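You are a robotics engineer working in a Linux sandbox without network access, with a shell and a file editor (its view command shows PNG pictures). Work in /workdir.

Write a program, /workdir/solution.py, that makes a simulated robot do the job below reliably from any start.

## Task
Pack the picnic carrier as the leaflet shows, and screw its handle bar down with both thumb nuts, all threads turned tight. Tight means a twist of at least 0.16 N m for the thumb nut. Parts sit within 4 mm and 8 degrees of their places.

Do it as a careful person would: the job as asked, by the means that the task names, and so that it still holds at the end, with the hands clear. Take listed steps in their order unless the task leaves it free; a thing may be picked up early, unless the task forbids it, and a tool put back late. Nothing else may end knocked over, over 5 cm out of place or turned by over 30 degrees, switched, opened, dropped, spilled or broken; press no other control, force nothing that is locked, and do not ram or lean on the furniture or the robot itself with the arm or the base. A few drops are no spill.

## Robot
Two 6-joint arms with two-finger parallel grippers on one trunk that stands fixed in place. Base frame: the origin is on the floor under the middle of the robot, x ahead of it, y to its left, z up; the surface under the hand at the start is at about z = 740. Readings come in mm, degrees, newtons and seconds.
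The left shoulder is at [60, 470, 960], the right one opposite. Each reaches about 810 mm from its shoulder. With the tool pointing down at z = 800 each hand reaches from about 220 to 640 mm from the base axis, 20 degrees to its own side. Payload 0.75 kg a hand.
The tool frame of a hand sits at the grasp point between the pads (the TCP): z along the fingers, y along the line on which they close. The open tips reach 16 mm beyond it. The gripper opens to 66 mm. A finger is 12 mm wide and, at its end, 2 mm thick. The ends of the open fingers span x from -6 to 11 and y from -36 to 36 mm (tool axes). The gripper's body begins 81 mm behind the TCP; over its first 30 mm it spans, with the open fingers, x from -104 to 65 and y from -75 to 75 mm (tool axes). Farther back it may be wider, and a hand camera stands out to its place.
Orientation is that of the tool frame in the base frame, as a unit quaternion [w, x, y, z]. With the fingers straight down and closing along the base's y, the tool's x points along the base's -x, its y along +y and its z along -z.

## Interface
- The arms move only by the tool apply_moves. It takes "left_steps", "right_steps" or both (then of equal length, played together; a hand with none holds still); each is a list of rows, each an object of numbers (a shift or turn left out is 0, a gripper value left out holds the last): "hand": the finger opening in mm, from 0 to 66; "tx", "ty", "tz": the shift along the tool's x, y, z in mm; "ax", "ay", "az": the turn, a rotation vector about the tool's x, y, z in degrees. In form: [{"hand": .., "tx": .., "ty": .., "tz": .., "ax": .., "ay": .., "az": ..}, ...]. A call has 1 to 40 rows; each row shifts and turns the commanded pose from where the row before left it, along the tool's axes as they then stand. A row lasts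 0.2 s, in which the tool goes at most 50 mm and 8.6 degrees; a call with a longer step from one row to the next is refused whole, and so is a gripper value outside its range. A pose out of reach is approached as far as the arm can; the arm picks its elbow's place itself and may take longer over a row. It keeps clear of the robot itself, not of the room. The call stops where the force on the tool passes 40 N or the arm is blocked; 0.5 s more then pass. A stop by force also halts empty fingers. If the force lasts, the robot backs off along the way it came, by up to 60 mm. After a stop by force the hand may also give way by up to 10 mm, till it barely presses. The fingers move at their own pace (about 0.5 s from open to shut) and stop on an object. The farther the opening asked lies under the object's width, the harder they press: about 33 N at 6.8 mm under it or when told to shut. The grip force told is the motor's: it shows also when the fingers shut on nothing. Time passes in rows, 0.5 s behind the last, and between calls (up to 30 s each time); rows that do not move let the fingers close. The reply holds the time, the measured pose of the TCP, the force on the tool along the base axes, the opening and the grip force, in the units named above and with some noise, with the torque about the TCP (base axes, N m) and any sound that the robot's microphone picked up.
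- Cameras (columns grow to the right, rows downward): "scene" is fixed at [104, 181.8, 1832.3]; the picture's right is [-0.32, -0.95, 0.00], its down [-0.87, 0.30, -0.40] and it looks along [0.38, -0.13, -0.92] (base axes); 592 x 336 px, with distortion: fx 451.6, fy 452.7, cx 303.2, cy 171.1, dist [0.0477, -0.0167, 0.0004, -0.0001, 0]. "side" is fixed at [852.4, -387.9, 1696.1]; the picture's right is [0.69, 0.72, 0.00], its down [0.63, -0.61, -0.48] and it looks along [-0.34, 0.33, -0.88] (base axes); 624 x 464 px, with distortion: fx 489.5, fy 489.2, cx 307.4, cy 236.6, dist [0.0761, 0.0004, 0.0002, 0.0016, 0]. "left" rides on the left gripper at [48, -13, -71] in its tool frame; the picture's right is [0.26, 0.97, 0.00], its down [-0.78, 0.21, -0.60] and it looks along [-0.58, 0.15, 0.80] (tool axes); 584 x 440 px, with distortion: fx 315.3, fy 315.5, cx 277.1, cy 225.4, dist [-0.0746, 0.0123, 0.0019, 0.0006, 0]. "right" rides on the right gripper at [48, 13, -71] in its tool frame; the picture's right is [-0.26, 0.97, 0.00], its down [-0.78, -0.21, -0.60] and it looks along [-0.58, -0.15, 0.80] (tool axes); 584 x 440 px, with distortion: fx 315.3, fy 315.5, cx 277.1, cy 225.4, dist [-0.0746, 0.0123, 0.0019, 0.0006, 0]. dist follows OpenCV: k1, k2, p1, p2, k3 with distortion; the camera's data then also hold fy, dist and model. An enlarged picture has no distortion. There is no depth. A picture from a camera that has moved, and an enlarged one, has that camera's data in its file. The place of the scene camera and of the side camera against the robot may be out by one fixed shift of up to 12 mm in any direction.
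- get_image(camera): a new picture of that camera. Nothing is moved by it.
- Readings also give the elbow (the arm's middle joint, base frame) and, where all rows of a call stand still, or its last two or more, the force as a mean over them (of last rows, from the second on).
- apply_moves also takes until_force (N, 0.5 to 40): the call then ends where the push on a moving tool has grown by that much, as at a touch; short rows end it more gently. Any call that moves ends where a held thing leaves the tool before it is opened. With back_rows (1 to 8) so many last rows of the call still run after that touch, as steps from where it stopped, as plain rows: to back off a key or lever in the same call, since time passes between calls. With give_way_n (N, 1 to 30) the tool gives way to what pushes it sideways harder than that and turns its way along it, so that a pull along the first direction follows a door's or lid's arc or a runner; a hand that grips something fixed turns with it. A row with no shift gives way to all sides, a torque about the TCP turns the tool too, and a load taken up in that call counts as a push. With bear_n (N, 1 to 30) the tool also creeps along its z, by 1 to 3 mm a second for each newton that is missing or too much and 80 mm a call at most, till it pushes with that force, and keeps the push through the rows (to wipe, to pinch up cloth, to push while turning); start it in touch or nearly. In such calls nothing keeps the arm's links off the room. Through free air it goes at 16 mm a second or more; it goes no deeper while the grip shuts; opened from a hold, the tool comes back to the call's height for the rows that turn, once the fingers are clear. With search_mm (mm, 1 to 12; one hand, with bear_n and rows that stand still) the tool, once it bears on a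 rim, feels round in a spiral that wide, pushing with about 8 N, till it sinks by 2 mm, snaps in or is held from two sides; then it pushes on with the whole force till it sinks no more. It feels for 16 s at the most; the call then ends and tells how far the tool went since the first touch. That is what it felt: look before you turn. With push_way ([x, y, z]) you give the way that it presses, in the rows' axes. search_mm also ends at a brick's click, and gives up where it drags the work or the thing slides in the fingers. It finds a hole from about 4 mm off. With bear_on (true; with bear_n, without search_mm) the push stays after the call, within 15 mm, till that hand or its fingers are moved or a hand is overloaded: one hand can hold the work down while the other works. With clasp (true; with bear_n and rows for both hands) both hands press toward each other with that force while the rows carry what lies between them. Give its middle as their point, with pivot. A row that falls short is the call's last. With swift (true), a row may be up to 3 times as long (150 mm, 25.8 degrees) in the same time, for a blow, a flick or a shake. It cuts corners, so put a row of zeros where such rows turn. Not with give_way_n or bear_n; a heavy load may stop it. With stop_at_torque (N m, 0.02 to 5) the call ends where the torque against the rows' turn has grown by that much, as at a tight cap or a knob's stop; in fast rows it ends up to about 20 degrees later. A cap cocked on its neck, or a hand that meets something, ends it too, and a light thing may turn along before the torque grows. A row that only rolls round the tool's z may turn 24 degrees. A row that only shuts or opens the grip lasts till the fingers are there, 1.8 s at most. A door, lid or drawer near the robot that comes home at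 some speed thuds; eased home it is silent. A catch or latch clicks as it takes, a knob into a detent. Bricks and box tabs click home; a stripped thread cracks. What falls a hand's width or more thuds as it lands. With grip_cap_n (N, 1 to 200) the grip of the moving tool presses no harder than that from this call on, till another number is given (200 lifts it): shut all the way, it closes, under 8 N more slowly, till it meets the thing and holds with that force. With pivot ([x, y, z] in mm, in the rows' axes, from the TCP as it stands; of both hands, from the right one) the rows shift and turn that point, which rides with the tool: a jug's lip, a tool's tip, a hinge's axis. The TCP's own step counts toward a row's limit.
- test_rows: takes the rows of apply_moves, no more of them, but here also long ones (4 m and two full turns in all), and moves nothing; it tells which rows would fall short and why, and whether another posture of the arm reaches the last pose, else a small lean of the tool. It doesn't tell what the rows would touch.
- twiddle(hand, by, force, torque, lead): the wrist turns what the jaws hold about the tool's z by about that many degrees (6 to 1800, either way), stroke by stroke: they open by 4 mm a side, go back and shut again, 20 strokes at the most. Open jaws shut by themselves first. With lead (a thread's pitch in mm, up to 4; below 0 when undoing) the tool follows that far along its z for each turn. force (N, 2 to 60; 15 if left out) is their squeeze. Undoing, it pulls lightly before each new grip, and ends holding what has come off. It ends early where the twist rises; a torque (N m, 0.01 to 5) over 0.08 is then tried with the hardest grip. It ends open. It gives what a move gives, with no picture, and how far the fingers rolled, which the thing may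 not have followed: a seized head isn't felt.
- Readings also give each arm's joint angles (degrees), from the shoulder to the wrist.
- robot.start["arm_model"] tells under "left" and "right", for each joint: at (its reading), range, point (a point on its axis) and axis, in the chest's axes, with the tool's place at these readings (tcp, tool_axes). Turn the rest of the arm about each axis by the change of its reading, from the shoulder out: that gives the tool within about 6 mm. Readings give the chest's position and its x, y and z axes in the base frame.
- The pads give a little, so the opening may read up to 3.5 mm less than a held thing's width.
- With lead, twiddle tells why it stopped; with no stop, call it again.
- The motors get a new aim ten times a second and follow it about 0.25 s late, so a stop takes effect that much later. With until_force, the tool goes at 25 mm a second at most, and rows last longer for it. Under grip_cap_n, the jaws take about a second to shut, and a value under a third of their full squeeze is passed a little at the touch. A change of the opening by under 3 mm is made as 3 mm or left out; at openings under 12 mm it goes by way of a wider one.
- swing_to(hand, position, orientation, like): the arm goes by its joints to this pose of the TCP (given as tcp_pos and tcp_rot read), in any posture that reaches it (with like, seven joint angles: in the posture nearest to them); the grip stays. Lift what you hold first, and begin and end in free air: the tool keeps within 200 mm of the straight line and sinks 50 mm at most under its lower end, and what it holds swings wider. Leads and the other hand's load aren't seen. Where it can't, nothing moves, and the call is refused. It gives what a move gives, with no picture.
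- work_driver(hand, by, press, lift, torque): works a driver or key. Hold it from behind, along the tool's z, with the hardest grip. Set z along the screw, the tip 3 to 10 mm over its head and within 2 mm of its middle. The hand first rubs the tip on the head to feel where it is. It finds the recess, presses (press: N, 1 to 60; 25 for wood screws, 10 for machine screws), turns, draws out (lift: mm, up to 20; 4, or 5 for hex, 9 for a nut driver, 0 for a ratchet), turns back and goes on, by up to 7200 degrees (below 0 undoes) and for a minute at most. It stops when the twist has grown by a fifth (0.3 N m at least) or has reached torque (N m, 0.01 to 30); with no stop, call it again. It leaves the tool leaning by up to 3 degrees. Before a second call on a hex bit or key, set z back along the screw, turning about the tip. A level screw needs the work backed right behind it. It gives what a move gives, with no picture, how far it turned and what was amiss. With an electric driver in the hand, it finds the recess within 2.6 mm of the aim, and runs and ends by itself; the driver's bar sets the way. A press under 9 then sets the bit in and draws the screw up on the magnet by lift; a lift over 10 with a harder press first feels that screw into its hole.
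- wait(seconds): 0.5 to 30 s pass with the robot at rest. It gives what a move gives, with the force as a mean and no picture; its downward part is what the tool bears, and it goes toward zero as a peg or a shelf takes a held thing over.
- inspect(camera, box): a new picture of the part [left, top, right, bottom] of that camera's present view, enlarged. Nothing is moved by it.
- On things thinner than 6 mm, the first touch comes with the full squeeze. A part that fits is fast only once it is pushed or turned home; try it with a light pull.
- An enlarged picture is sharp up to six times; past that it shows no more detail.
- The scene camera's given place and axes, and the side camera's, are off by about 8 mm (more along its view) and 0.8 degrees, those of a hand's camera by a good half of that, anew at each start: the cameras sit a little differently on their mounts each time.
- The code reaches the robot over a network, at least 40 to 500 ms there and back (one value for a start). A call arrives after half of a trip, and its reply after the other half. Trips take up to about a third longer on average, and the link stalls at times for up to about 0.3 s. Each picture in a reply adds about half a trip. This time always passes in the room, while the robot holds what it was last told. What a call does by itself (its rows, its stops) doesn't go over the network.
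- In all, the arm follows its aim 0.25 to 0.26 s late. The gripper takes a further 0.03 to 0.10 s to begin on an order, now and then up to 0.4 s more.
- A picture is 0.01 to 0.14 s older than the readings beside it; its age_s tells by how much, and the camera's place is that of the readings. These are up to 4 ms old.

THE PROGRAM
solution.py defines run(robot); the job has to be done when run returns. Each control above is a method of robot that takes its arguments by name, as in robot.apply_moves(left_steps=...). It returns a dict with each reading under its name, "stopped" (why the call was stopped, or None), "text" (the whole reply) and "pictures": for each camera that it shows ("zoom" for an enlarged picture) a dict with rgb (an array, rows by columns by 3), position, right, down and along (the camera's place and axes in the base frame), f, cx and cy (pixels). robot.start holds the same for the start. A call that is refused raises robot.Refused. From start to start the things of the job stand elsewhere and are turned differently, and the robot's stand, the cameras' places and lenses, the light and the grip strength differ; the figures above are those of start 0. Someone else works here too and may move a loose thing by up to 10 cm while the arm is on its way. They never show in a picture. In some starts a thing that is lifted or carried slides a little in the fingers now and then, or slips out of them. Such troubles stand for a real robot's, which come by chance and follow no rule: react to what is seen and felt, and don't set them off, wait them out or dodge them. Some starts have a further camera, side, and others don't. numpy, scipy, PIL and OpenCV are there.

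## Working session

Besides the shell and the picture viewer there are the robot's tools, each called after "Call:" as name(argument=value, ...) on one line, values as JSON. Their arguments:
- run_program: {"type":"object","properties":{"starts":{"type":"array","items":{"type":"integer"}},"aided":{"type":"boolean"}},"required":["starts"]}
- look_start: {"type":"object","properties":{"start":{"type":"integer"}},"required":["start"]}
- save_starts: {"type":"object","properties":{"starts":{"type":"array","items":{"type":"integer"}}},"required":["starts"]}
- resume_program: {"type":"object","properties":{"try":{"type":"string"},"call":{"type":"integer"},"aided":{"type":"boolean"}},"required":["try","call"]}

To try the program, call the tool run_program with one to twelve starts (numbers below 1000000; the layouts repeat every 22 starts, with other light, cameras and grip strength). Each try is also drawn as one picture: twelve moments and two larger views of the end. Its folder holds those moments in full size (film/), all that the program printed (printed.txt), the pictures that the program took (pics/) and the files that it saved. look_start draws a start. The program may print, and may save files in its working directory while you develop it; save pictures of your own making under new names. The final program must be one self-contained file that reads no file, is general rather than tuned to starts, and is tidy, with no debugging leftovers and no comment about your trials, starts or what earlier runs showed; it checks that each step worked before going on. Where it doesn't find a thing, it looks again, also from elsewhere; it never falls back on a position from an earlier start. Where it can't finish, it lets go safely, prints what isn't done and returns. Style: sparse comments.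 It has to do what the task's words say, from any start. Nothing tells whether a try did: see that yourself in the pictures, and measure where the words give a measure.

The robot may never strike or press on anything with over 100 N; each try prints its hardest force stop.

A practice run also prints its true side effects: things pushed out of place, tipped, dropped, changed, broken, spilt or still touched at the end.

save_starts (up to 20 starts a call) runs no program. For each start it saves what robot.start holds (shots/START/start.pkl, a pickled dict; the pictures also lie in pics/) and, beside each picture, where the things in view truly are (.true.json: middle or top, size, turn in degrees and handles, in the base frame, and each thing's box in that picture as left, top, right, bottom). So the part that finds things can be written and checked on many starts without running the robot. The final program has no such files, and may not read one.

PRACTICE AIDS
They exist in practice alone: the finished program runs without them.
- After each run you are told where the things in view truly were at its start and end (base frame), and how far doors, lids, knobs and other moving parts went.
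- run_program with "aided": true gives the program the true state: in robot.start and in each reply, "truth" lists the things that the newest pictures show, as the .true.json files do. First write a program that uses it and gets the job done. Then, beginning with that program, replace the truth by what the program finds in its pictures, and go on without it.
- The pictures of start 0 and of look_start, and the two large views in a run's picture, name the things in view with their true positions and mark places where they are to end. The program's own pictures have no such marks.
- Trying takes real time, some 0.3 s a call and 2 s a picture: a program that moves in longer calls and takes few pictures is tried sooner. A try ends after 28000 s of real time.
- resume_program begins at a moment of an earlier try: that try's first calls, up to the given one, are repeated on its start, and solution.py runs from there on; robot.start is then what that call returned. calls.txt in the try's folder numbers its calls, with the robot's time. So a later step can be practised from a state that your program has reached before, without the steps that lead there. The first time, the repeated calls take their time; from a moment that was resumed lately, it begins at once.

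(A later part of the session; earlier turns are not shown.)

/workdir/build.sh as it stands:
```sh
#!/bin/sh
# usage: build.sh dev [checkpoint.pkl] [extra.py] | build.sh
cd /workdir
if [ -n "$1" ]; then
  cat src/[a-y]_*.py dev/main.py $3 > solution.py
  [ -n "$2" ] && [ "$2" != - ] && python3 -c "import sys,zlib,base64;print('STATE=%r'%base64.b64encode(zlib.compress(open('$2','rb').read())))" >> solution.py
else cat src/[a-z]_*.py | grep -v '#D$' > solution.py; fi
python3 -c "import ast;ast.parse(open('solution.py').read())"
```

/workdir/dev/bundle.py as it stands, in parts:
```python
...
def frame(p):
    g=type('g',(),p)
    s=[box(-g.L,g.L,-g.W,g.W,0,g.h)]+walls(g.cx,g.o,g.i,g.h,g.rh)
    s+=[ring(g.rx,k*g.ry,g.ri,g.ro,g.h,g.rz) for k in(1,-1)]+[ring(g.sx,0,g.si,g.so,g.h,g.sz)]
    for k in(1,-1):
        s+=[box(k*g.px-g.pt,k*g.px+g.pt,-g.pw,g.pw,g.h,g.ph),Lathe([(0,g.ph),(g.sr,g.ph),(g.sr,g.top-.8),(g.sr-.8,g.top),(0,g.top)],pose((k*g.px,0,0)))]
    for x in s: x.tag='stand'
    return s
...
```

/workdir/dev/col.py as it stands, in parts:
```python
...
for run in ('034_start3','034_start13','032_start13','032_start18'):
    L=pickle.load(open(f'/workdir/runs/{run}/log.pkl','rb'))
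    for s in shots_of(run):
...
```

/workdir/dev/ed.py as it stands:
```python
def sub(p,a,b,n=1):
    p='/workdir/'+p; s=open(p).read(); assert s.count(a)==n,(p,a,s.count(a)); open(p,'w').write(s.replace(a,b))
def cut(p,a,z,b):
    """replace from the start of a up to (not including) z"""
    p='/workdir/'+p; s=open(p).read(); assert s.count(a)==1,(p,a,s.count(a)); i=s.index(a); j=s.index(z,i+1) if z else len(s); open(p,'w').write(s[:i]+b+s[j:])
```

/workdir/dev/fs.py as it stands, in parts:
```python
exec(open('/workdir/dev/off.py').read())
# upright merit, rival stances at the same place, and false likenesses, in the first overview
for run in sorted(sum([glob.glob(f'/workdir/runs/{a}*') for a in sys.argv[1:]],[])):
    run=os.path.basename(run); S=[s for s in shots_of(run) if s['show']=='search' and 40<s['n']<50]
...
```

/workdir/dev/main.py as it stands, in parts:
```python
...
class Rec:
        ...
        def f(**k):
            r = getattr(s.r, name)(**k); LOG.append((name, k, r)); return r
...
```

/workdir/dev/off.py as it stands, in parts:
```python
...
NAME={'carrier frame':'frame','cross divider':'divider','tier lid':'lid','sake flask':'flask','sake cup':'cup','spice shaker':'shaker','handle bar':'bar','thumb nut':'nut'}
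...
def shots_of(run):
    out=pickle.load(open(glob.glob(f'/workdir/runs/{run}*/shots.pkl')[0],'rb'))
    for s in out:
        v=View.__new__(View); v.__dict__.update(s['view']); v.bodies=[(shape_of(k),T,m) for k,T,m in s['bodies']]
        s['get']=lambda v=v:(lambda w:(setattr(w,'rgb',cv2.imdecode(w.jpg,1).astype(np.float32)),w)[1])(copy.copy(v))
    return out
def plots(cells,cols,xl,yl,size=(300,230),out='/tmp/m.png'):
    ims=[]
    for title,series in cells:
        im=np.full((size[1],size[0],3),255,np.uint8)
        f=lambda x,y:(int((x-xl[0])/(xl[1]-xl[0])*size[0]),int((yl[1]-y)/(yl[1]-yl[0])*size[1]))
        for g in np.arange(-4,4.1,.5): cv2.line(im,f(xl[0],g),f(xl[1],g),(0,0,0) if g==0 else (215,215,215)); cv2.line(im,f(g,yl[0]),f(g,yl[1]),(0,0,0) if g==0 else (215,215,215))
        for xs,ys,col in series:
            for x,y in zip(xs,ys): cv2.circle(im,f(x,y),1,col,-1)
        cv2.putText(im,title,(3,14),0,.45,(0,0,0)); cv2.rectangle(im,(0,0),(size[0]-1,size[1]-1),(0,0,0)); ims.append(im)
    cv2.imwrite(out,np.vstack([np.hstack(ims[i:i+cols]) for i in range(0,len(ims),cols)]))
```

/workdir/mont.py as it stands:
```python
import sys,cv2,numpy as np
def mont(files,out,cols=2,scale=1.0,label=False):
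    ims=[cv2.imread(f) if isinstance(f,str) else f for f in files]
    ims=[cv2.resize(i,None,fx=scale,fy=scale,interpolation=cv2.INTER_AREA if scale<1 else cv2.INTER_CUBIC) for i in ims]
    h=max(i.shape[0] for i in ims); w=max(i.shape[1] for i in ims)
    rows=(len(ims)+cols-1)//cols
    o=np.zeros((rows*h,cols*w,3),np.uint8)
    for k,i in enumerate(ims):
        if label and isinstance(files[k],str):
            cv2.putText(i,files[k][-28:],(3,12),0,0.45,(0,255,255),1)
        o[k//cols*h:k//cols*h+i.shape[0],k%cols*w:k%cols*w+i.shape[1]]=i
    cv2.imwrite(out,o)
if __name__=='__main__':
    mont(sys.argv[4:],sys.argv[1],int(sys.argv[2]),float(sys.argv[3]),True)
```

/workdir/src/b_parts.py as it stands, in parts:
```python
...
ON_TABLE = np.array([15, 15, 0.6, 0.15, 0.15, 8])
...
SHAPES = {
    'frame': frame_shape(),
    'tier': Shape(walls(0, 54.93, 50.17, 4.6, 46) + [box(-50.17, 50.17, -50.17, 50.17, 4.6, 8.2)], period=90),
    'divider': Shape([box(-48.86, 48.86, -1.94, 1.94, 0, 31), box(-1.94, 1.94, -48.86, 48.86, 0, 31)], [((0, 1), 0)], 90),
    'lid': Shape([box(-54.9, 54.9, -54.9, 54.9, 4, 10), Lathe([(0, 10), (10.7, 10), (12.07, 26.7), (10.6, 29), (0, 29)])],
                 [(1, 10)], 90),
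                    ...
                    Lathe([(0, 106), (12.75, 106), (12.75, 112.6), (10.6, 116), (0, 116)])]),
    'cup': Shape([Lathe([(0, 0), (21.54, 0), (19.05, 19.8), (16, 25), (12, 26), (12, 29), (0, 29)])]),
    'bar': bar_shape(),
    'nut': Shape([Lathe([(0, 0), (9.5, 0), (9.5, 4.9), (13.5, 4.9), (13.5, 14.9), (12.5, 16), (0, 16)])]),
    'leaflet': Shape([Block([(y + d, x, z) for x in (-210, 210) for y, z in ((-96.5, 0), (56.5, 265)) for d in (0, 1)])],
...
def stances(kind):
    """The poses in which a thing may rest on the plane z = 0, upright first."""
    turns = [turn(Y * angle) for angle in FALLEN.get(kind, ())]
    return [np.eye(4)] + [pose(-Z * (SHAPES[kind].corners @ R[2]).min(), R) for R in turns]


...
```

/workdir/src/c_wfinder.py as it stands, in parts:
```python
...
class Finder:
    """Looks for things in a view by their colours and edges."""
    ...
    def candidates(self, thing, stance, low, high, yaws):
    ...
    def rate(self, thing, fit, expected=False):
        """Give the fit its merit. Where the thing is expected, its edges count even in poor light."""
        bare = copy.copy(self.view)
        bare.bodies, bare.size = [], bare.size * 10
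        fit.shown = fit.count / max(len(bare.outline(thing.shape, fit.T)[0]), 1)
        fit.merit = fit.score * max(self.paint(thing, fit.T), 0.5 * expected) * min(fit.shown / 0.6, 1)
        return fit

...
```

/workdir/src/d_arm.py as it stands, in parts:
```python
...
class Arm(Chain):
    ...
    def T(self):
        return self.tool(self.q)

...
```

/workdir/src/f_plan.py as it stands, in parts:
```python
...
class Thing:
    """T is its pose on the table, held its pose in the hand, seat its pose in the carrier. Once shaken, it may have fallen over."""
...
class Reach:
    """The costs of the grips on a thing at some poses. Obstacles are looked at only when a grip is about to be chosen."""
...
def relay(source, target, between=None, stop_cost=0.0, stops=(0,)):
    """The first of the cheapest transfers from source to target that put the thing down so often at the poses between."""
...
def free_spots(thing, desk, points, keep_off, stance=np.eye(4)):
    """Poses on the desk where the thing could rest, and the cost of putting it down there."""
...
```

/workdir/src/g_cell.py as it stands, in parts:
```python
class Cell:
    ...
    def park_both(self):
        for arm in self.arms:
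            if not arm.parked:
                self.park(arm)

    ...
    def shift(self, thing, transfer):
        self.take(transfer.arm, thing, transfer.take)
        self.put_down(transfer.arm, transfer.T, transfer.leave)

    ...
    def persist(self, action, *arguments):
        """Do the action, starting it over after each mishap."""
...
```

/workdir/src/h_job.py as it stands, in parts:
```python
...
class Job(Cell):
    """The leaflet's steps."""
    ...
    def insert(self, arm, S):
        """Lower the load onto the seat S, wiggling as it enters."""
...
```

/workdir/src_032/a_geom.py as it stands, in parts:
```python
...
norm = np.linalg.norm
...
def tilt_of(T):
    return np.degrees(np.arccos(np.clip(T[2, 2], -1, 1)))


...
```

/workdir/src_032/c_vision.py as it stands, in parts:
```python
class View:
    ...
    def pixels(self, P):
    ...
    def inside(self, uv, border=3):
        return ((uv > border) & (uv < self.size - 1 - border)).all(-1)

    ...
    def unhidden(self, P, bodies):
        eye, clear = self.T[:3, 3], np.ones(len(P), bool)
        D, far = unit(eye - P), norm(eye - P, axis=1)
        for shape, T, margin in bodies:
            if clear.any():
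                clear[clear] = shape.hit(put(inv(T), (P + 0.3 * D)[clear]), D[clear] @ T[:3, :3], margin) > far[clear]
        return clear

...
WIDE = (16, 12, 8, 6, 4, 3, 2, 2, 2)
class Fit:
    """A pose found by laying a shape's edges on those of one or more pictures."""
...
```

```bash
cd /workdir && cat > /tmp/v.py <<'E'
exec(open('/workdir/dev/off.py').read())
ims=[]
for run,c,n0 in (('035_start5',(275,68,748),78),('035_start18',(344,-135,748),91)):
    for s in shots_of(run):
        if s['n']<n0 or s['show'] not in('search','spot','held','near'): continue
        v=s['get'](); uv=v.pixels(np.array(c,float)); d=norm(v.T[:3,3]-c)
        if not v.inside(uv,25) or not v.unhidden(np.array([c],float)+12*Z,[b for b in v.bodies if b[0] is not SHAPES['nut']])[0]: continue
        r=25*v.f[0]/d
        im=cv2.warpAffine(v.rgb,np.array([[100/r,0,100-uv[0]*100/r],[0,100/r,100-uv[1]*100/r]]),(200,200),flags=cv2.INTER_CUBIC)[...,::-1].clip(0,255).astype(np.uint8).copy()
        cv2.putText(im,f"{run[9:]} {s['n']} {s['show']} {d:.0f}",(2,12),0,.45,(255,255,0)); ims.append(im)
ims=ims[:6]+ims[-18:]
while len(ims)%6: ims.append(ims[0]*0)
cv2.imwrite('/tmp/m.png',np.vstack([np.hstack(ims[i:i+6]) for i in range(0,len(ims),6)]))
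E
python3 /tmp/v.py
```

```text
(no output)
```

View /tmp/m.png

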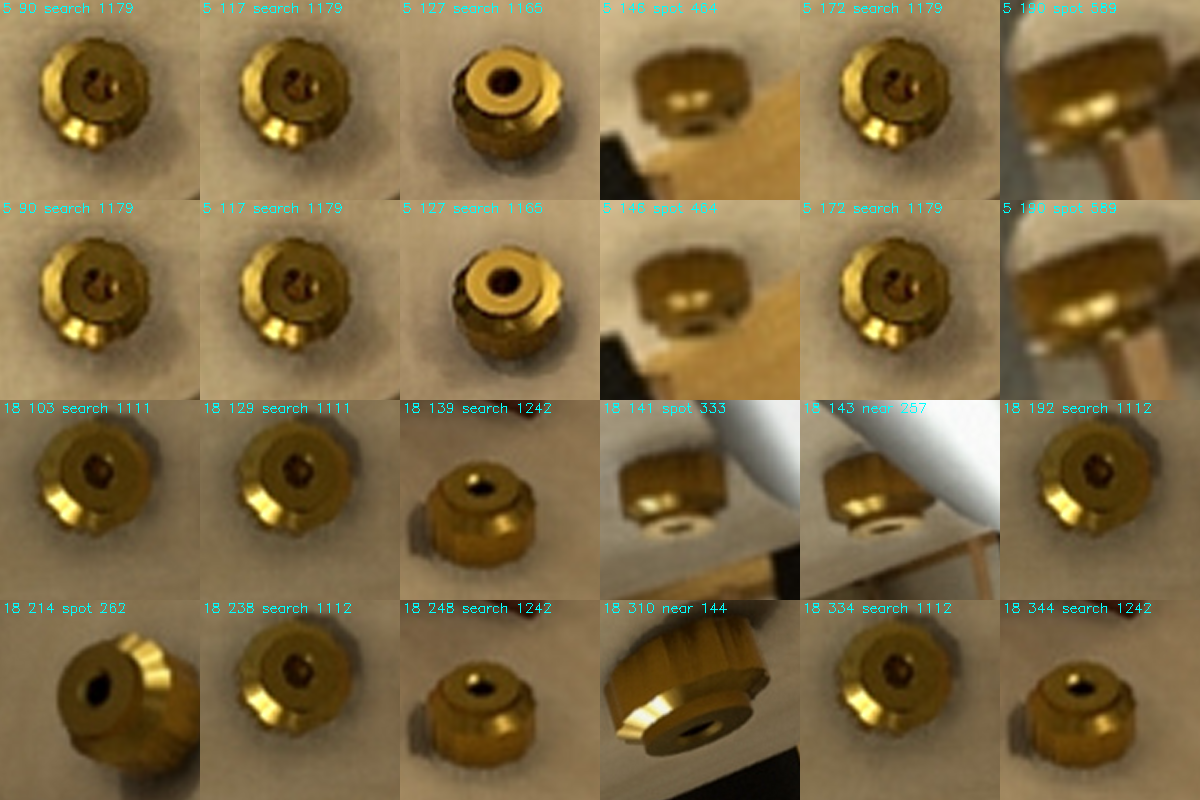

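```bash
cd /workdir && cat > /tmp/e.py <<'E'
import sys; sys.path.insert(0,'/workdir/dev')
from ed import *
b='src/b_parts.py'
sub(b,"[(0, 0), (9.5, 0), (9.5, 4.9), (13.5, 4.9), (13.5, 14.9)","[(0, 9), (3, 9), (3, 0), (9.5, 0), (9.5, 2.6), (13.5, 5.4), (13.5, 14.9)")
sub(b,"[(0, 0), (21.54, 0), (19.05, 19.8)","[(0, 22), (16.5, 20), (19, 0), (21.54, 0), (19.05, 19.8)")
E
python3 /tmp/e.py; cat > dev/st.py <<'E'
exec(open('/workdir/dev/off.py').read())
kind=sys.argv[1]
for run in sorted(sum([glob.glob(f'/workdir/runs/{a}*') for a in sys.argv[2:]],[])):
    run=os.path.basename(run); L=pickle.load(open(f'/workdir/runs/{run}/log.pkl','rb'))
    for s in shots_of(run):
        if s['show'] not in('search','spot') or s['n']<40: continue
        fixed='joints' not in s['view']
        tr={tuple(np.round(np.array(x['centre'])/30)):x for n in range(s['n']-(8 if fixed else 0),s['n']+1) for x in L[n][2].get('truth',[]) if NAME.get(x['name'])==kind and x['centre'][2]<765}
        for x in tr.values():
            c=np.array(x['centre'],float); v=s['get']()
            if not v.inside(v.pixels(c),25) or (not fixed and norm(v.T[:3,3]-c)>270) or (fixed and x['tilt']<5 and s['n']>50): continue
            th=Thing(kind); v.bodies=[b for b in v.bodies if b[0] is not th.shape]; F=Finder(v); out=[]
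            for S in stances(kind):
                fs=[F.rate(th,Fit([(v,th.shape)],T,ON_TABLE if not fixed else np.array([15,15,6,.5,.5,6]),None,WIDE)) for T in F.candidates(th,S,c-40,c+40,range(0,360,10) if abs(S[2,2])<.5 else [0])]
                out.append(max(fs,key=lambda f:f.merit,default=None))
            k=[abs(tilt_of(S)-x['tilt'])<20 for S in stances(kind)].index(True)
            m=[f.merit if f else 0 for f in out]; sc=[f.score if f else 0 for f in out]; e=[f.count*(f.score-.3) if f else 0 for f in out]
            print(run,s['n'],'F' if fixed else 'h',k,' | '.join(f'{f.merit:.2f} {f.score:.2f} {f.count:3d}' if f else '-' for f in out),'M'*int(np.argmax(m)!=k),'S'*int(np.argmax(sc)!=k),'E'*int(np.argmax(e)!=k),flush=True)
E
(timeout 550 python3 dev/st.py nut 035 034 032_start1 > /tmp/a.txt 2>&1 & timeout 550 python3 dev/st.py cup 035 034 032_start1 > /tmp/b.txt 2>&1; wait); for f in a b; do wc -l /tmp/$f.txt; grep -c " M " /tmp/$f.txt;  grep -c " S " /tmp/$f.txt; grep -c " E$" /tmp/$f.txt; grep " [Fh] 2 \| M \| S \| E$" /tmp/$f.txt; done
```

```text
122 /tmp/a.txt
29
17
16
032_start11 456 h 0 0.00 0.65  19 | 0.14 0.33  30 | 0.11 0.32  25 M  
032_start11 614 h 0 0.08 0.55 113 | 0.08 0.14 140 | 0.09 0.16 145 M  
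032_start16 392 h 0 0.15 0.20  40 | 0.20 0.51  19 | 0.18 0.42  34 M S E
032_start16 555 h 0 0.04 0.14 119 | 0.07 0.13 135 | 0.06 0.19 147 M S E
032_start17 335 h 0 0.11 0.33  76 | 0.13 0.27  98 | 0.14 0.36  87 M S E
032_start17 356 h 0 - | 0.10 0.19  74 | - M S 
032_start17 412 h 0 0.08 0.29  76 | 0.20 0.44  71 | 0.15 0.31  83 M S E
032_start17 541 h 0 0.08 0.64 107 | 0.09 0.20 136 | 0.12 0.23 140 M  
032_start18 174 h 0 0.14 0.22  29 | 0.15 0.35  20 | 0.17 0.30  37 M S E
032_start19 469 h 0 0.00 0.43  15 | 0.12 0.19  62 | - M  
034_start13 48 h 0 0.04 0.32  47 | 0.16 0.18  74 | 0.10 0.34  48 M S E
034_start13 48 h 0 0.00 0.81  13 | 0.17 0.20  34 | 0.01 0.07  48 M  
034_start13 155 h 0 0.19 0.39  30 | 0.20 0.26  66 | 0.17 0.30  48 M  
034_start3 48 h 0 - | 0.01 0.11  58 | 0.08 0.39  12 M S E
034_start3 389 F 1 0.38 0.55  33 | 0.39 0.44  42 | 0.31 0.39  49  S E
035_start18 103 F 2 0.40 0.54  62 | 0.22 0.32  72 | 0.36 0.58  81 M  
035_start18 129 F 2 0.45 0.56  62 | 0.22 0.34  85 | 0.37 0.60  81 M  
035_start18 139 F 2 0.37 0.57  58 | 0.35 0.52  60 | 0.43 0.67  71   
035_start18 192 F 2 0.42 0.55  62 | 0.22 0.34  85 | 0.38 0.58  81 M  
035_start18 214 h 2 0.23 0.30  68 | 0.23 0.32  68 | 0.29 0.49  82   
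035_start18 238 F 2 0.45 0.53  62 | 0.23 0.35  85 | 0.37 0.57  81 M  
035_start18 248 F 2 0.38 0.56  58 | 0.36 0.46  58 | 0.48 0.67  71   
035_start18 269 h 2 - | - | - M S E
035_start18 269 h 0 0.08 0.27  76 | 0.10 0.23  80 | 0.10 0.26  93 M  
035_start18 307 h 2 0.17 0.32  89 | 0.14 0.31  57 | 0.28 0.61  87   
035_start18 334 F 2 0.45 0.54  62 | 0.23 0.31  72 | 0.35 0.57  81 M  
035_start18 334 F 1 0.31 0.46  60 | 0.29 0.35  80 | 0.26 0.32  77 M S E
035_start18 344 F 2 0.38 0.56  58 | 0.39 0.46  58 | 0.47 0.65  71   
035_start18 346 h 2 - | - | - M S E
035_start18 349 h 2 - | - | - M S E
035_start5 65 h 1 0.20 0.39  86 | 0.24 0.35 109 | 0.30 0.39 113 M S E
035_start5 90 F 2 0.61 0.72  50 | 0.42 0.44  60 | 0.25 0.40  68 M S E
035_start5 117 F 2 0.53 0.73  50 | 0.42 0.44  60 | 0.24 0.41  68 M S E
035_start5 127 F 2 0.32 0.61  62 | 0.30 0.39  70 | 0.20 0.66  77 M  
035_start5 172 F 2 0.62 0.72  50 | 0.43 0.51  60 | 0.33 0.41  68 M S E
107 /tmp/b.txt
7
7
4
032_start13 46 F 0 0.42 0.49  79 | 0.31 0.40  63 | 0.42 0.51  78 M S E
032_start13 48 h 0 - | 0.21 0.29  50 | 0.01 0.05  67 M S 
032_start18 118 h 0 - | 0.02 0.09  30 | - M S 
032_start19 191 h 0 0.11 0.27  43 | 0.17 0.31  42 | 0.11 0.25  45 M S E
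034_start13 46 F 0 0.41 0.48  79 | 0.32 0.41  63 | 0.42 0.51  78 M S E
034_start13 48 h 0 0.16 0.23 142 | 0.20 0.26  96 | 0.18 0.25 154 M S E
034_start13 182 F 2 0.14 0.34  73 | 0.25 0.46  56 | 0.35 0.62  73   
034_start13 196 F 2 0.15 0.33  73 | 0.25 0.47  56 | 0.35 0.63  73   
034_start13 206 F 2 0.15 0.27  78 | 0.29 0.43  72 | 0.32 0.53  88   
034_start13 208 h 2 0.10 0.26 122 | 0.14 0.32 127 | 0.24 0.54 165   
035_start18 214 h 0 0.00 0.00   0 | 0.00 0.00   0 | 0.01 0.05  22 M S 
035_start18 238 F 2 0.16 0.35 101 | 0.17 0.29  84 | 0.26 0.57 102   
035_start18 248 F 2 0.11 0.25  88 | 0.30 0.41  92 | 0.42 0.59 105   
035_start18 250 h 2 0.09 0.20 122 | 0.12 0.22 151 | 0.28 0.52 165   
```

```bash
cd /workdir && cat > dev/drop2.py <<'E'

def _run(self):
    self.todo = []
    part = next(p for p in self.parts if p.lost)
    part.shaken = True
    self.persist(self.recover)
    def once():
        points = self.points(part)
        spots, cost = free_spots(part, self.desk, points, self.frame.crown)
        self.shift(part, relay(Reach(self.arms, part.kind, part.T, points), Reach(self.arms, part.kind, spots[cost < cost.min() + 1], points)))
    self.persist(once)
    self.park_both()
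    self.robot.get_image(camera='scene')
Job.run = _run
E
./build.sh dev runs/035_start5/cp0078.pkl dev/drop2.py
```

```text
(no output)
```

Call:
resume_program(try="035_start5", call=78, aided=true)

```text
start 5: the program ran to its end; ended at 374 s after 84 calls; force stops 0; side effects: none; picture: runs/036_start5/film.png
truly, at the start (base frame, mm): carrier frame middle [463.0, 0.0, 836.0], turned 104.0 degrees; green tier middle [680.0, 508.0, 763.0], turned -36.0 degrees; white tier middle [358.0, 448.0, 763.0], turned 28.0 degrees; pink tier middle [664.0, 265.0, 763.0], turned -120.0 degrees; cross divider middle [308.0, -252.0, 755.0], turned -3.0 degrees; tier lid middle [351.0, 265.0, 754.0], turned 148.0 degrees; sake flask middle [480.0, -191.0, 798.0], turned -116.0 degrees; sake cup middle [637.0, -122.0, 754.0], turned -180.0 degrees; sake flask middle [529.0, -286.0, 798.0], turned 6.0 degrees; sake cup middle [291.0, -39.0, 754.0], turned 113.0 degrees; spice shaker middle [397.0, -193.0, 780.0], turned 43.0 degrees; handle bar middle [550.0, -394.0, 765.0], turned 7.0 degrees; thumb nut middle [421.0, -319.0, 748.0], turned 103.0 degrees; thumb nut middle [593.0, -188.0, 748.0], turned 105.0 degrees
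truly, at the end (base frame, mm): carrier frame middle [463.0, 0.0, 836.0], turned 104.0 degrees; green tier middle [680.0, 508.0, 763.0], turned -36.0 degrees; white tier middle [358.0, 448.0, 763.0], turned 28.0 degrees; pink tier middle [664.0, 265.0, 763.0], turned -120.0 degrees; cross divider middle [308.0, -252.0, 755.0], turned -3.0 degrees; tier lid middle [351.0, 265.0, 754.0], turned 148.0 degrees; sake flask middle [480.0, -191.0, 798.0], turned -116.0 degrees; sake cup middle [637.0, -122.0, 754.0], turned -180.0 degrees; sake flask middle [529.0, -286.0, 798.0], turned 6.0 degrees; sake cup middle [291.0, -39.0, 754.0], turned 113.0 degrees; spice shaker middle [397.0, -193.0, 780.0], turned 43.0 degrees; handle bar middle [550.0, -394.0, 765.0], turned 7.0 degrees; thumb nut middle [272.0, 156.0, 748.0], turned 46.0 degrees; thumb nut middle [593.0, -188.0, 748.0], turned 105.0 degrees
FINISHED real 139
END []
```

```bash
cd /workdir && tail -30 runs/036_start5/trace.txt && wc -l src/*.py && ls runs | tail -8
```

```text
90 register scene 0.82 [ 0.14 -0.15 -0.33 -0.11 -0.1  -0.02]
90 search nut 0.60 [276.67  69.23 740.23]
90 searched
92 spot nut 0.32 0.38 [-1.53 -2.15 -0.    0.    0.    0.  ] 1.00
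94   near nut 0.21 0.29 1.00 134 [ 0.25 -0.44 -0.07 -0.    0.    0.  ]
97 took nut left tilt 0.00 gap 25.60 [-0.14  0.11  0.41 -0.01  0.15 -0.15] q [ -61.   50.   82.   -1.   50. -105.]
99   held 0.40 130 [-2.81 -0.    2.47 -0.16 -7.1  -0.01] gap 25.60
101   down [-0.16  0.38 -2.19  0.03 -0.17  0.08]
106 spot nut 0.44 0.50 [  0.21   0.11  15.98 127.19 127.37  -0.  ] 1.00
106 AGAIN the nut lies another way up
107 stand up nut 180.00 15.35 1 132.00
109 spot nut 0.29 0.58 [-0.24  0.26 -0.02 -0.   -0.    0.  ] 1.00
111   near nut 0.24 0.48 1.00 198 [-0.25  0.42  0.15  0.    0.01  0.  ]
114 took nut left tilt 132.00 gap 26.20 [ 0.62  0.41  0.67 -0.05 -0.06 -0.06] q [ -65.   67.   61.   17.   98. -160.]
117   held 0.47 185 [-0.75  0.01  0.14  0.02  0.27 -0.02] gap 26.20
119   down [ 0.98  0.24  0.79  0.16 -0.33  0.31]
124 spot nut 0.24 0.49 [-1.67  0.57 -0.01  0.   -0.   -0.03] 1.00
124 stand up nut 90.00 1.85 0 42.00
126 spot nut 0.33 0.62 [-0.63 -1.99  0.01  0.   -0.    0.28] 1.00
130   near nut 0.27 0.42 1.00 150 [ 0.12  0.68  0.29  0.01 -0.01 -0.05]
135 took nut left tilt 42.00 gap 25.90 [-0.64  0.28  0.65  0.16  0.07  0.39] q [ -2.  70.  54. -43.  86. 133.]
137   held 0.55 130 [ 0.59  0.08 -2.28  0.01  0.5   0.01] gap 25.90
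139   down [-0.36 -0.36  0.71 -0.02  0.31  0.16]
144 spot nut 0.49 0.55 [0.02 0.16 0.   0.   0.   0.04] 1.00
146 spot nut 0.54 0.56 [-0.24  0.34 -0.01  0.    0.   -0.  ] 1.00
148   near nut 0.43 0.49 1.00 134 [ 0.31 -0.1   0.07  0.   -0.    0.  ]
151 took nut left tilt 0.00 gap 26.20 [-0.22 -0.83 -0.41  0.04  0.18 -0.  ] q [ -57.   43.   96.   -1.   43. -101.]
153   held 0.46 149 [ 1.72  0.07 -2.21  0.15  0.47 -0.  ] gap 26.20
155   down [-0.62 -0.46 -0.26  0.06  0.06 -0.5 ]
160 spot nut 0.41 0.47 [ 0.05  0.09  0.   -0.   -0.    0.  ] 1.00
   172 src/a_geom.py
   172 src/b_parts.py
   142 src/c_vision.py
   124 src/c_wfinder.py
   213 src/d_arm.py
   107 src/e_calib.py
   332 src/f_plan.py
   372 src/g_cell.py
   334 src/h_job.py
  1968 total
032_start9
033_start13
033_start3
034_start13
034_start3
035_start18
035_start5
036_start5
```

```bash
cd /workdir && cat src/a_geom.py src/b_parts.py
```

```text
"""Pack the picnic carrier and screw its handle bar down."""
import collections
import copy
import functools
import itertools

import cv2
import numpy as np
from scipy.linalg import block_diag
from scipy.ndimage import gaussian_filter1d, maximum_filter
from scipy.spatial import ConvexHull, cKDTree
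from scipy.spatial.transform import Rotation

X, Y, Z = np.eye(3)
norm = np.linalg.norm


def turn(v):
    return Rotation.from_rotvec(np.radians(v)).as_matrix()


def turn_of(R):
    return np.degrees(Rotation.from_matrix(R).as_rotvec())


def pose(p=(0, 0, 0), R=None):
    T = np.eye(4)
    T[:3, 3] = p
    if R is not None:
        T[:3, :3] = R
    return T


def level(p, yaw=0.0):
    return pose(p, turn(Z * yaw))


def inv(T):
    return pose(-T[:3, :3].T @ T[:3, 3], T[:3, :3].T)


def put(T, P):
    return np.asarray(P, float) @ T[:3, :3].T + T[:3, 3]


def shifted(T, d):
    return pose(T[:3, 3] + d, T[:3, :3])


def nudged(T, x):
    """T shifted by x[:3] and turned about its own origin by x[3:], in the parent's axes."""
    return pose(T[:3, 3] + x[:3], turn(x[3:]) @ T[:3, :3])


def offset(A, B):
    """The nudge that takes B to A."""
    return np.concatenate([A[..., :3, 3] - B[:3, 3], turn_of(A[..., :3, :3] @ B[:3, :3].T)], -1)


def yaw_of(T):
    return np.degrees(np.arctan2(T[1, 0] - T[0, 1], T[0, 0] + T[1, 1]))


def tilt_of(T):
    return np.degrees(np.arccos(np.clip(T[2, 2], -1, 1)))


def wrap(a, period=360.0):
    return (a + period / 2) % period - period / 2


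def unit(v):
    return v / (norm(v, axis=-1, keepdims=True) + 1e-12)


class Block:
    """A convex solid."""

    def __init__(self, corners):
        self.corners = np.array(corners, float)
        hull = ConvexHull(self.corners)
        eq = hull.equations
        self.planes = eq[np.unique(eq.round(4), axis=0, return_index=True)[1]]
        self.sides = []
        for f, others in enumerate(hull.neighbors):
            for g in others:
                if g > f and eq[f, :3] @ eq[g, :3] < 0.9999:
                    i, j = sorted(set(hull.simplices[f]) & set(hull.simplices[g]))
                    self.sides.append((i, j, eq[f, :3], eq[g, :3]))
        self.sides.sort(key=lambda side: side[:2])

    def edges(self, eye, step):
        for i, j, m, n in self.sides:
            a, b = self.corners[i], self.corners[j]
            facing = (m @ (eye - a) > 0, n @ (eye - a) > 0)
            if any(facing):
                count = max(1, int(norm(b - a) / step))
                s = (np.arange(count)[:, None] + 0.5) / count
                yield a + s * (b - a), np.tile(unit(b - a), (count, 1)), not all(facing)

    def span(self, P, D, margin):
        """Where the rays (P, D) enter and leave this solid grown by margin."""
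        height = P @ self.planes[:, :3].T + self.planes[:, 3] - margin
        rate = D @ self.planes[:, :3].T
        t = -height / np.where(np.abs(rate) < 1e-9, 1e-9, rate)
        return np.where(rate <= -1e-9, t, 0).max(1).clip(0), np.where(rate > -1e-9, t, np.inf).min(1)

    def hit(self, P, D, margin):
        enter, leave = self.span(P, D, margin)
        return np.where(enter < leave, enter, np.inf)


def box(x0, x1, y0, y1, z0, z1):
    return Block(list(itertools.product((x0, x1), (y0, y1), (z0, z1))))


class Lathe:
    """A surface of revolution: a profile of (radius, height), run with the solid to its left."""

    def __init__(self, profile, at=None):
        self.profile = np.array(profile, float)
        self.at = np.eye(4) if at is None else at
        self.back = inv(self.at)
        run = unit(np.diff(self.profile, axis=0))
        self.normals = np.c_[run[:, 1], -run[:, 0]]
        self.corners = put(self.at, [(r * np.cos(a), r * np.sin(a), z) for r, z in self.profile
                                     for a in np.arange(16) * np.pi / 8])

    def edges(self, eye, step):
        e, R = put(self.back, eye), self.at[:3, :3]
        reach, bearing = np.hypot(e[0], e[1]), np.arctan2(e[1], e[0])
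        for k, (r, z) in enumerate(self.profile):
            pair = self.normals[[k - 1, k % len(self.normals)]]
            if r < 0.1 or k == len(self.normals):
                continue
            count = max(10, int(2 * np.pi * r / step))
            a = bearing + (np.arange(count) + 0.5) * 2 * np.pi / count
            facing = pair[:, :1] * (reach * np.cos(a - bearing) - r) + pair[:, 1:] * (e[2] - z) > 0
            P = np.c_[r * np.cos(a), r * np.sin(a), np.full(count, z)]
            T = np.c_[-np.sin(a), np.cos(a), np.zeros(count)]
            rim = facing[0] != facing[1]
            yield put(self.at, P[rim]), T[rim] @ R.T, True
            if pair[0] @ pair[1] < 0.85:
                yield put(self.at, P[facing.all(0)]), T[facing.all(0)] @ R.T, False
        for (r0, z0), (r1, z1), (nr, nz) in zip(self.profile, self.profile[1:], self.normals):
            c = (nr * r0 - nz * (e[2] - z0)) / (nr * reach + 1e-12)
            if nr < 0.05 or abs(c) >= 1:
                continue
            count = max(1, int(np.hypot(r1 - r0, z1 - z0) / step))
            s = (np.arange(count)[:, None] + 0.5) / count
            for a in (bearing + np.arccos(c), bearing - np.arccos(c)):
                p = put(self.at, [r0 * np.cos(a), r0 * np.sin(a), z0])
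                q = put(self.at, [r1 * np.cos(a), r1 * np.sin(a), z1])
                yield p + s * (q - p), np.tile(unit(q - p), (count, 1)), True

    def hit(self, P, D, margin):
        P, D = put(self.back, P), D @ self.at[:3, :3]
        nr, nz = self.normals.T
        (r0, z0), (r1, z1) = ((e + margin * self.normals).T for e in (self.profile[:-1], self.profile[1:]))
        z1 = np.where(np.abs(z1 - z0) < 1e-3, z0 - 1e-3 * nz, z1)
        slope = (r1 - r0) / (z1 - z0)
        u, v = r0 + slope * (P[:, 2:] - z0), slope * D[:, 2:]
        a = (D[:, :2] ** 2).sum(1, keepdims=True) - v * v
        b = (P[:, :2] * D[:, :2]).sum(1, keepdims=True) - u * v
        c = (P[:, :2] ** 2).sum(1, keepdims=True) - u * u
        root = np.sqrt(np.maximum(b * b - a * c, 0))
        best = np.full(len(P), np.inf)
        for t in ((-b + root) / (a + 1e-12), (-b - root) / (a + 1e-12)):
            z = P[:, 2:] + t * D[:, 2:]
            good = (root > 0) & (t > 0) & ((z - z0) * (z - z1) <= 0)
            best = np.minimum(best, np.where(good, t, np.inf).min(1))
        return best


TABLE = 740.0
DESK = np.array([[200.0, -640.0], [800.0, 700.0]])
ON_TABLE = np.array([15, 15, 0.6, 0.15, 0.15, 8])
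SQUARE, POST, POST_TOP, STUD_TOP, BASE = -47.15, 119.3, 172.4, 192.0, 12.0


class Shape:
    """Solids that move as one. Glossy sides mirror what they stand on, so edges at the heights in `mute` are not used."""

    def __init__(self, solids, mute=(), period=0):
        self.solids, self.mute, self.period = solids, mute, period
        self.corners = np.vstack([solid.corners for solid in solids])

    def edges(self, eye, step):
        out = []
        for k, solid in enumerate(self.solids):
            for P, D, rim in solid.edges(eye, step):
                out.append(np.c_[P, D, np.full(len(P), rim), np.full(len(P), k)])
        out = np.vstack(out)
        for k, z in self.mute:
            out = out[~(np.isin(out[:, 7], k) & (np.abs(out[:, 2] - z) < 0.1))]
        return out[:, :3], out[:, 3:6], out[:, 6] > 0

    def hit(self, P, D, margin):
        return np.min([solid.hit(P, D, margin) for solid in self.solids], 0)


class Group:
    """Several shapes, each at its pose."""

    def __init__(self, members):
        self.members = members

    def edges(self, eye, step):
        found = [(T, *shape.edges(put(inv(T), eye), step)) for shape, T in self.members]
        return (np.vstack([put(T, P) for T, P, _, _ in found]), np.vstack([D @ T[:3, :3].T for T, _, D, _ in found]),
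                np.concatenate([rim for *_, rim in found]))

    def hit(self, P, D, margin):
        return np.min([shape.hit(put(inv(T), P), D @ T[:3, :3], margin) for shape, T in self.members], 0)


def walls(x, outer, inner, z0, z1):
    return [box(x - outer, x + outer, inner, outer, z0, z1), box(x - outer, x + outer, -outer, -inner, z0, z1),
            box(x - outer, x - inner, -inner, inner, z0, z1), box(x + inner, x + outer, -inner, inner, z0, z1)]


def ring(x, y, inner, outer, z0, z1):
    return Lathe([(inner, z0), (outer, z0), (outer, z1), (inner, z1), (inner, z0)], pose((x, y, 0)))


def frame_shape():
    solids = [box(-127, 127, -68, 68, 0, BASE)] + walls(SQUARE, 55.25, 50, BASE, 18.2)
    solids += [ring(47, y, 22.9, 27.25, BASE, 29.3) for y in (33.06, -33.06)] + [ring(91, 0, 14.65, 18.4, BASE, 29.3)]
    for x in (POST, -POST):
        stud = [(0, POST_TOP), (2.9, POST_TOP), (2.9, STUD_TOP - 0.8), (2.1, STUD_TOP), (0, STUD_TOP)]
        solids += [box(x - 5.4, x + 5.4, -17.7, 17.7, BASE, POST_TOP), Lathe(stud, pose((x, 0, 0)))]
    return Shape(solids, [(0, 0), (range(1, 12), BASE), ((9, 11), POST_TOP)], 360)


def bar_shape():
    solids = [box(-131.15, 131.15, -17.8, 17.8, 0, 10.5), Lathe([(5.4, -40), (5.4, 40)], pose((0, 0, 43.3), turn(Y * 90)))]
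    for side in (1, -1):
        solids += [ring(side * POST, 0, 3.6, 3.7, 10.5, 10.52),
                   Lathe([(0, 10.5), (7.8, 10.5), (7.8, 13.6), (5.4, 13.6), (5.4, 33)], pose((side * 50.15, 0, 0)))]
    return Shape(solids, [((3, 5), 10.5)], 180)


@functools.lru_cache(None)
def finger_shape(gap):
    rows = [(16, -1.7, 8.3, -0.1, 1.7), (-29, -17.6, 17.3, 4.4, 21.8), (-43, -23, 25, 5.5, 25), (-56, -29, 28, 6, 26),
            (-66, -24, 24, 6, 26)]
    return Shape([Block([(x, side * (gap / 2 + y), z) for z, x0, x1, y0, y1 in part for x in (x0, x1) for y in (y0, y1)])
                  for part in (rows[:2], rows[1:]) for side in (1, -1)])


class Tips(Shape):
    """The outline of the fingers' ends."""

    def __init__(self, gap):
        super().__init__(finger_shape(gap).solids[:2])

    def edges(self, eye, step):
        P, D, rim = super().edges(eye, step)
        keep = rim & (P[:, 2] > -12)
        return P[keep], D[keep], rim[keep]


SHAPES = {
    'frame': frame_shape(),
    'tier': Shape(walls(0, 54.93, 50.17, 4.6, 46) + [box(-50.17, 50.17, -50.17, 50.17, 4.6, 8.2)], period=90),
    'divider': Shape([box(-48.86, 48.86, -1.94, 1.94, 0, 31), box(-1.94, 1.94, -48.86, 48.86, 0, 31)], [((0, 1), 0)], 90),
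    'lid': Shape([box(-54.9, 54.9, -54.9, 54.9, 4, 10), Lathe([(0, 10), (10.7, 10), (12.07, 26.7), (10.6, 29), (0, 29)])],
                 [(1, 10)], 90),
    'shaker': Shape([Lathe([(0, 0), (14.06, 0), (14.06, 69.7), (12.6, 71.5), (0, 71.5)]),
                     Lathe([(0, 71.5), (3.7, 71.5), (4.9, 80), (0, 80)])]),
    'flask': Shape([Lathe([(0, 0), (20.5, 0), (22, 2), (22, 74.6), (19.07, 85.5), (12.4, 94.3), (12.4, 106), (0, 106)]),
                    Lathe([(0, 106), (12.75, 106), (12.75, 112.6), (10.6, 116), (0, 116)])]),
    'cup': Shape([Lathe([(0, 22), (16.5, 20), (19, 0), (21.54, 0), (19.05, 19.8), (16, 25), (12, 26), (12, 29), (0, 29)])]),
    'bar': bar_shape(),
    'nut': Shape([Lathe([(0, 9), (3, 9), (3, 0), (9.5, 0), (9.5, 2.6), (13.5, 5.4), (13.5, 14.9), (12.5, 16), (0, 16)])]),
    'leaflet': Shape([Block([(y + d, x, z) for x in (-210, 210) for y, z in ((-96.5, 0), (56.5, 265)) for d in (0, 1)])],
                     period=360),
}


# How far a round part is turned from upright when it has fallen over.
FALLEN = {'flask': (90,), 'shaker': (90,), 'cup': (97.2, 180), 'nut': (90, 180)}


def stances(kind):
    """The poses in which a thing may rest on the plane z = 0, upright first."""
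    turns = [turn(Y * angle) for angle in FALLEN.get(kind, ())]
    return [np.eye(4)] + [pose(-Z * (SHAPES[kind].corners @ R[2]).min(), R) for R in turns]


def resting(kind, T):
    """The pose at rest on the table that is nearest to T."""
    S = min(stances(kind), key=lambda S: abs(tilt_of(S) - tilt_of(T)))
    yaw = np.degrees(np.arctan2(T[1, 2], T[0, 2])) if abs(S[2, 2]) < 0.5 else yaw_of(T) * (S[2, 2] > 0)
    return level((*T[:2, 3], TABLE), yaw) @ S


def circle(r, z, count, x=0.0, y=0.0):
    return [(x + r * np.cos(a), y + r * np.sin(a), z) for a in np.arange(count) * 2 * np.pi / count]


def square(half, z, x=0.0):
    return [(x + a, b, z) for t in (-0.55 * half, 0.55 * half) for a, b in ((half, t), (-half, t), (t, half), (t, -half))]


# Log brightness, red over green and blue over green, against the table's wood, and how much each varies; also in glare.
WOOD = np.array([5.0, 0.16, -0.3])
COLOURS = {
    'red': [((-0.75, 0.78, 0.03), (0.4, 0.32, 0.17)), ((-0.3, 0.3, 0.2), (0.3, 0.15, 0.12)), ((-1.7, 0.9, -0.1), (0.4, 0.3, 0.1))],
    'black': [((-1.25, -0.04, 0.16), (0.45, 0.13, 0.16)), ((-0.5, -0.12, 0.27), (0.35, 0.08, 0.09)),
              ((-0.3, -0.24, 0.48), (0.25, 0.07, 0.1))],
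    'green': [((-0.35, -0.42, -0.26), (0.5, 0.15, 0.3))], 'pink': [((-0.05, 0.27, 0.33), (0.45, 0.17, 0.11))],
    'white': [((0.35, -0.13, 0.22), (0.35, 0.08, 0.1))], 'gold': [((-0.85, 0.15, -0.9), (0.4, 0.1, 0.33))],
    'grey': [((-0.43, 0, 0.02), (0.22, 0.07, 0.1)), ((-0.28, -0.11, 0.2), (0.28, 0.06, 0.09))],
    'cork': [((-0.12, 0.06, -0.12), (0.22, 0.05, 0.07))],
    'straw': [((-0.2, 0.03, -0.13), (0.28, 0.06, 0.09))], 'paper': [((0.15, -0.08, 0.17), (0.35, 0.08, 0.1))],
}

MARKS = {
    'frame': {'red': square(52.6, 18.2, SQUARE) + circle(25, 29.3, 4, 47, 33) + circle(25, 29.3, 4, 47, -33),
              'black': circle(30, BASE, 4, SQUARE) + [(x, y, BASE) for x in (-115, -50, 15, 105) for y in (-62, 62)]},
    'divider': {'red': circle(15, 31, 4) + circle(30, 31, 4) + circle(44, 31, 4)},
    'lid': {'black': circle(24, 10, 6) + square(49, 10), 'red': circle(5, 29, 3)},
    'shaker': {'red': circle(1.5, 78, 3), 'straw': circle(8, 40, 4) + circle(9, 66, 4)},
    'flask': {'grey': circle(14, 30, 4) + circle(16, 68, 4), 'cork': circle(6, 113, 3)},
    'cup': {'red': circle(7, 26, 3) + circle(15.5, 18, 6)},
    'bar': {'black': [(x, y, 10.5) for x in (-110, -75, 75, 110) for y in (-10, 10)], 'gold': [(x, 0, 47) for x in (-30, 0, 30)]},
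    'nut': {'gold': circle(8, 13, 5)},
    'leaflet': {'paper': [(-97 + 153 * s, x, 265 * s) for s in (0.03, 0.3, 0.6, 0.85) for x in (-203, -105, 105, 203)]},
    **{colour + ' tier': {colour: square(52.5, 46) + square(35, 8.2)} for colour in ('green', 'white', 'pink')},
}

# The leaflet's steps: the parts and their seats in the frame's axes.
STEPS = [('green tier', [(SQUARE, 0, 14.7)]), ('divider', [(SQUARE, 0, 23.0)]), ('white tier', [(SQUARE, 0, 57.0)]),
         ('pink tier', [(SQUARE, 0, 99.1)]), ('lid', [(SQUARE, 0, 141.2)]), ('shaker', [(91, 0, 14.0)]),
         ('flask', [(47, 33.06, 14.0), (47, -33.06, 14.0)]), ('cup', [(47, 33.06, 110.0), (47, -33.06, 110.0)]),
         ('bar', [(0, 0, POST_TOP)]), ('nut', [(POST, 0, POST_TOP + 10.5), (-POST, 0, POST_TOP + 10.5)])]

# How far above its seat a part enters and is let go, and its wiggle on the way in, in mm and degrees.
Fitting = collections.namedtuple('Fitting', 'depth early sway twist')
FITS = {'tier': Fitting(4.2, 0, 0.8, 0.8), 'divider': Fitting(38, 0, 0.5, 0), 'lid': Fitting(4, 0, 0.8, 0.8),
        'shaker': Fitting(15.3, 7, 1.0, 0), 'flask': Fitting(15.3, 0, 0.8, 0), 'cup': Fitting(19, 0, 0, 0),
        'bar': Fitting(19.6, 0, 0, 1.3), 'nut': Fitting(9.1, 4, 0, 0)}
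RELEASE, REGRIP = 9, 5
```

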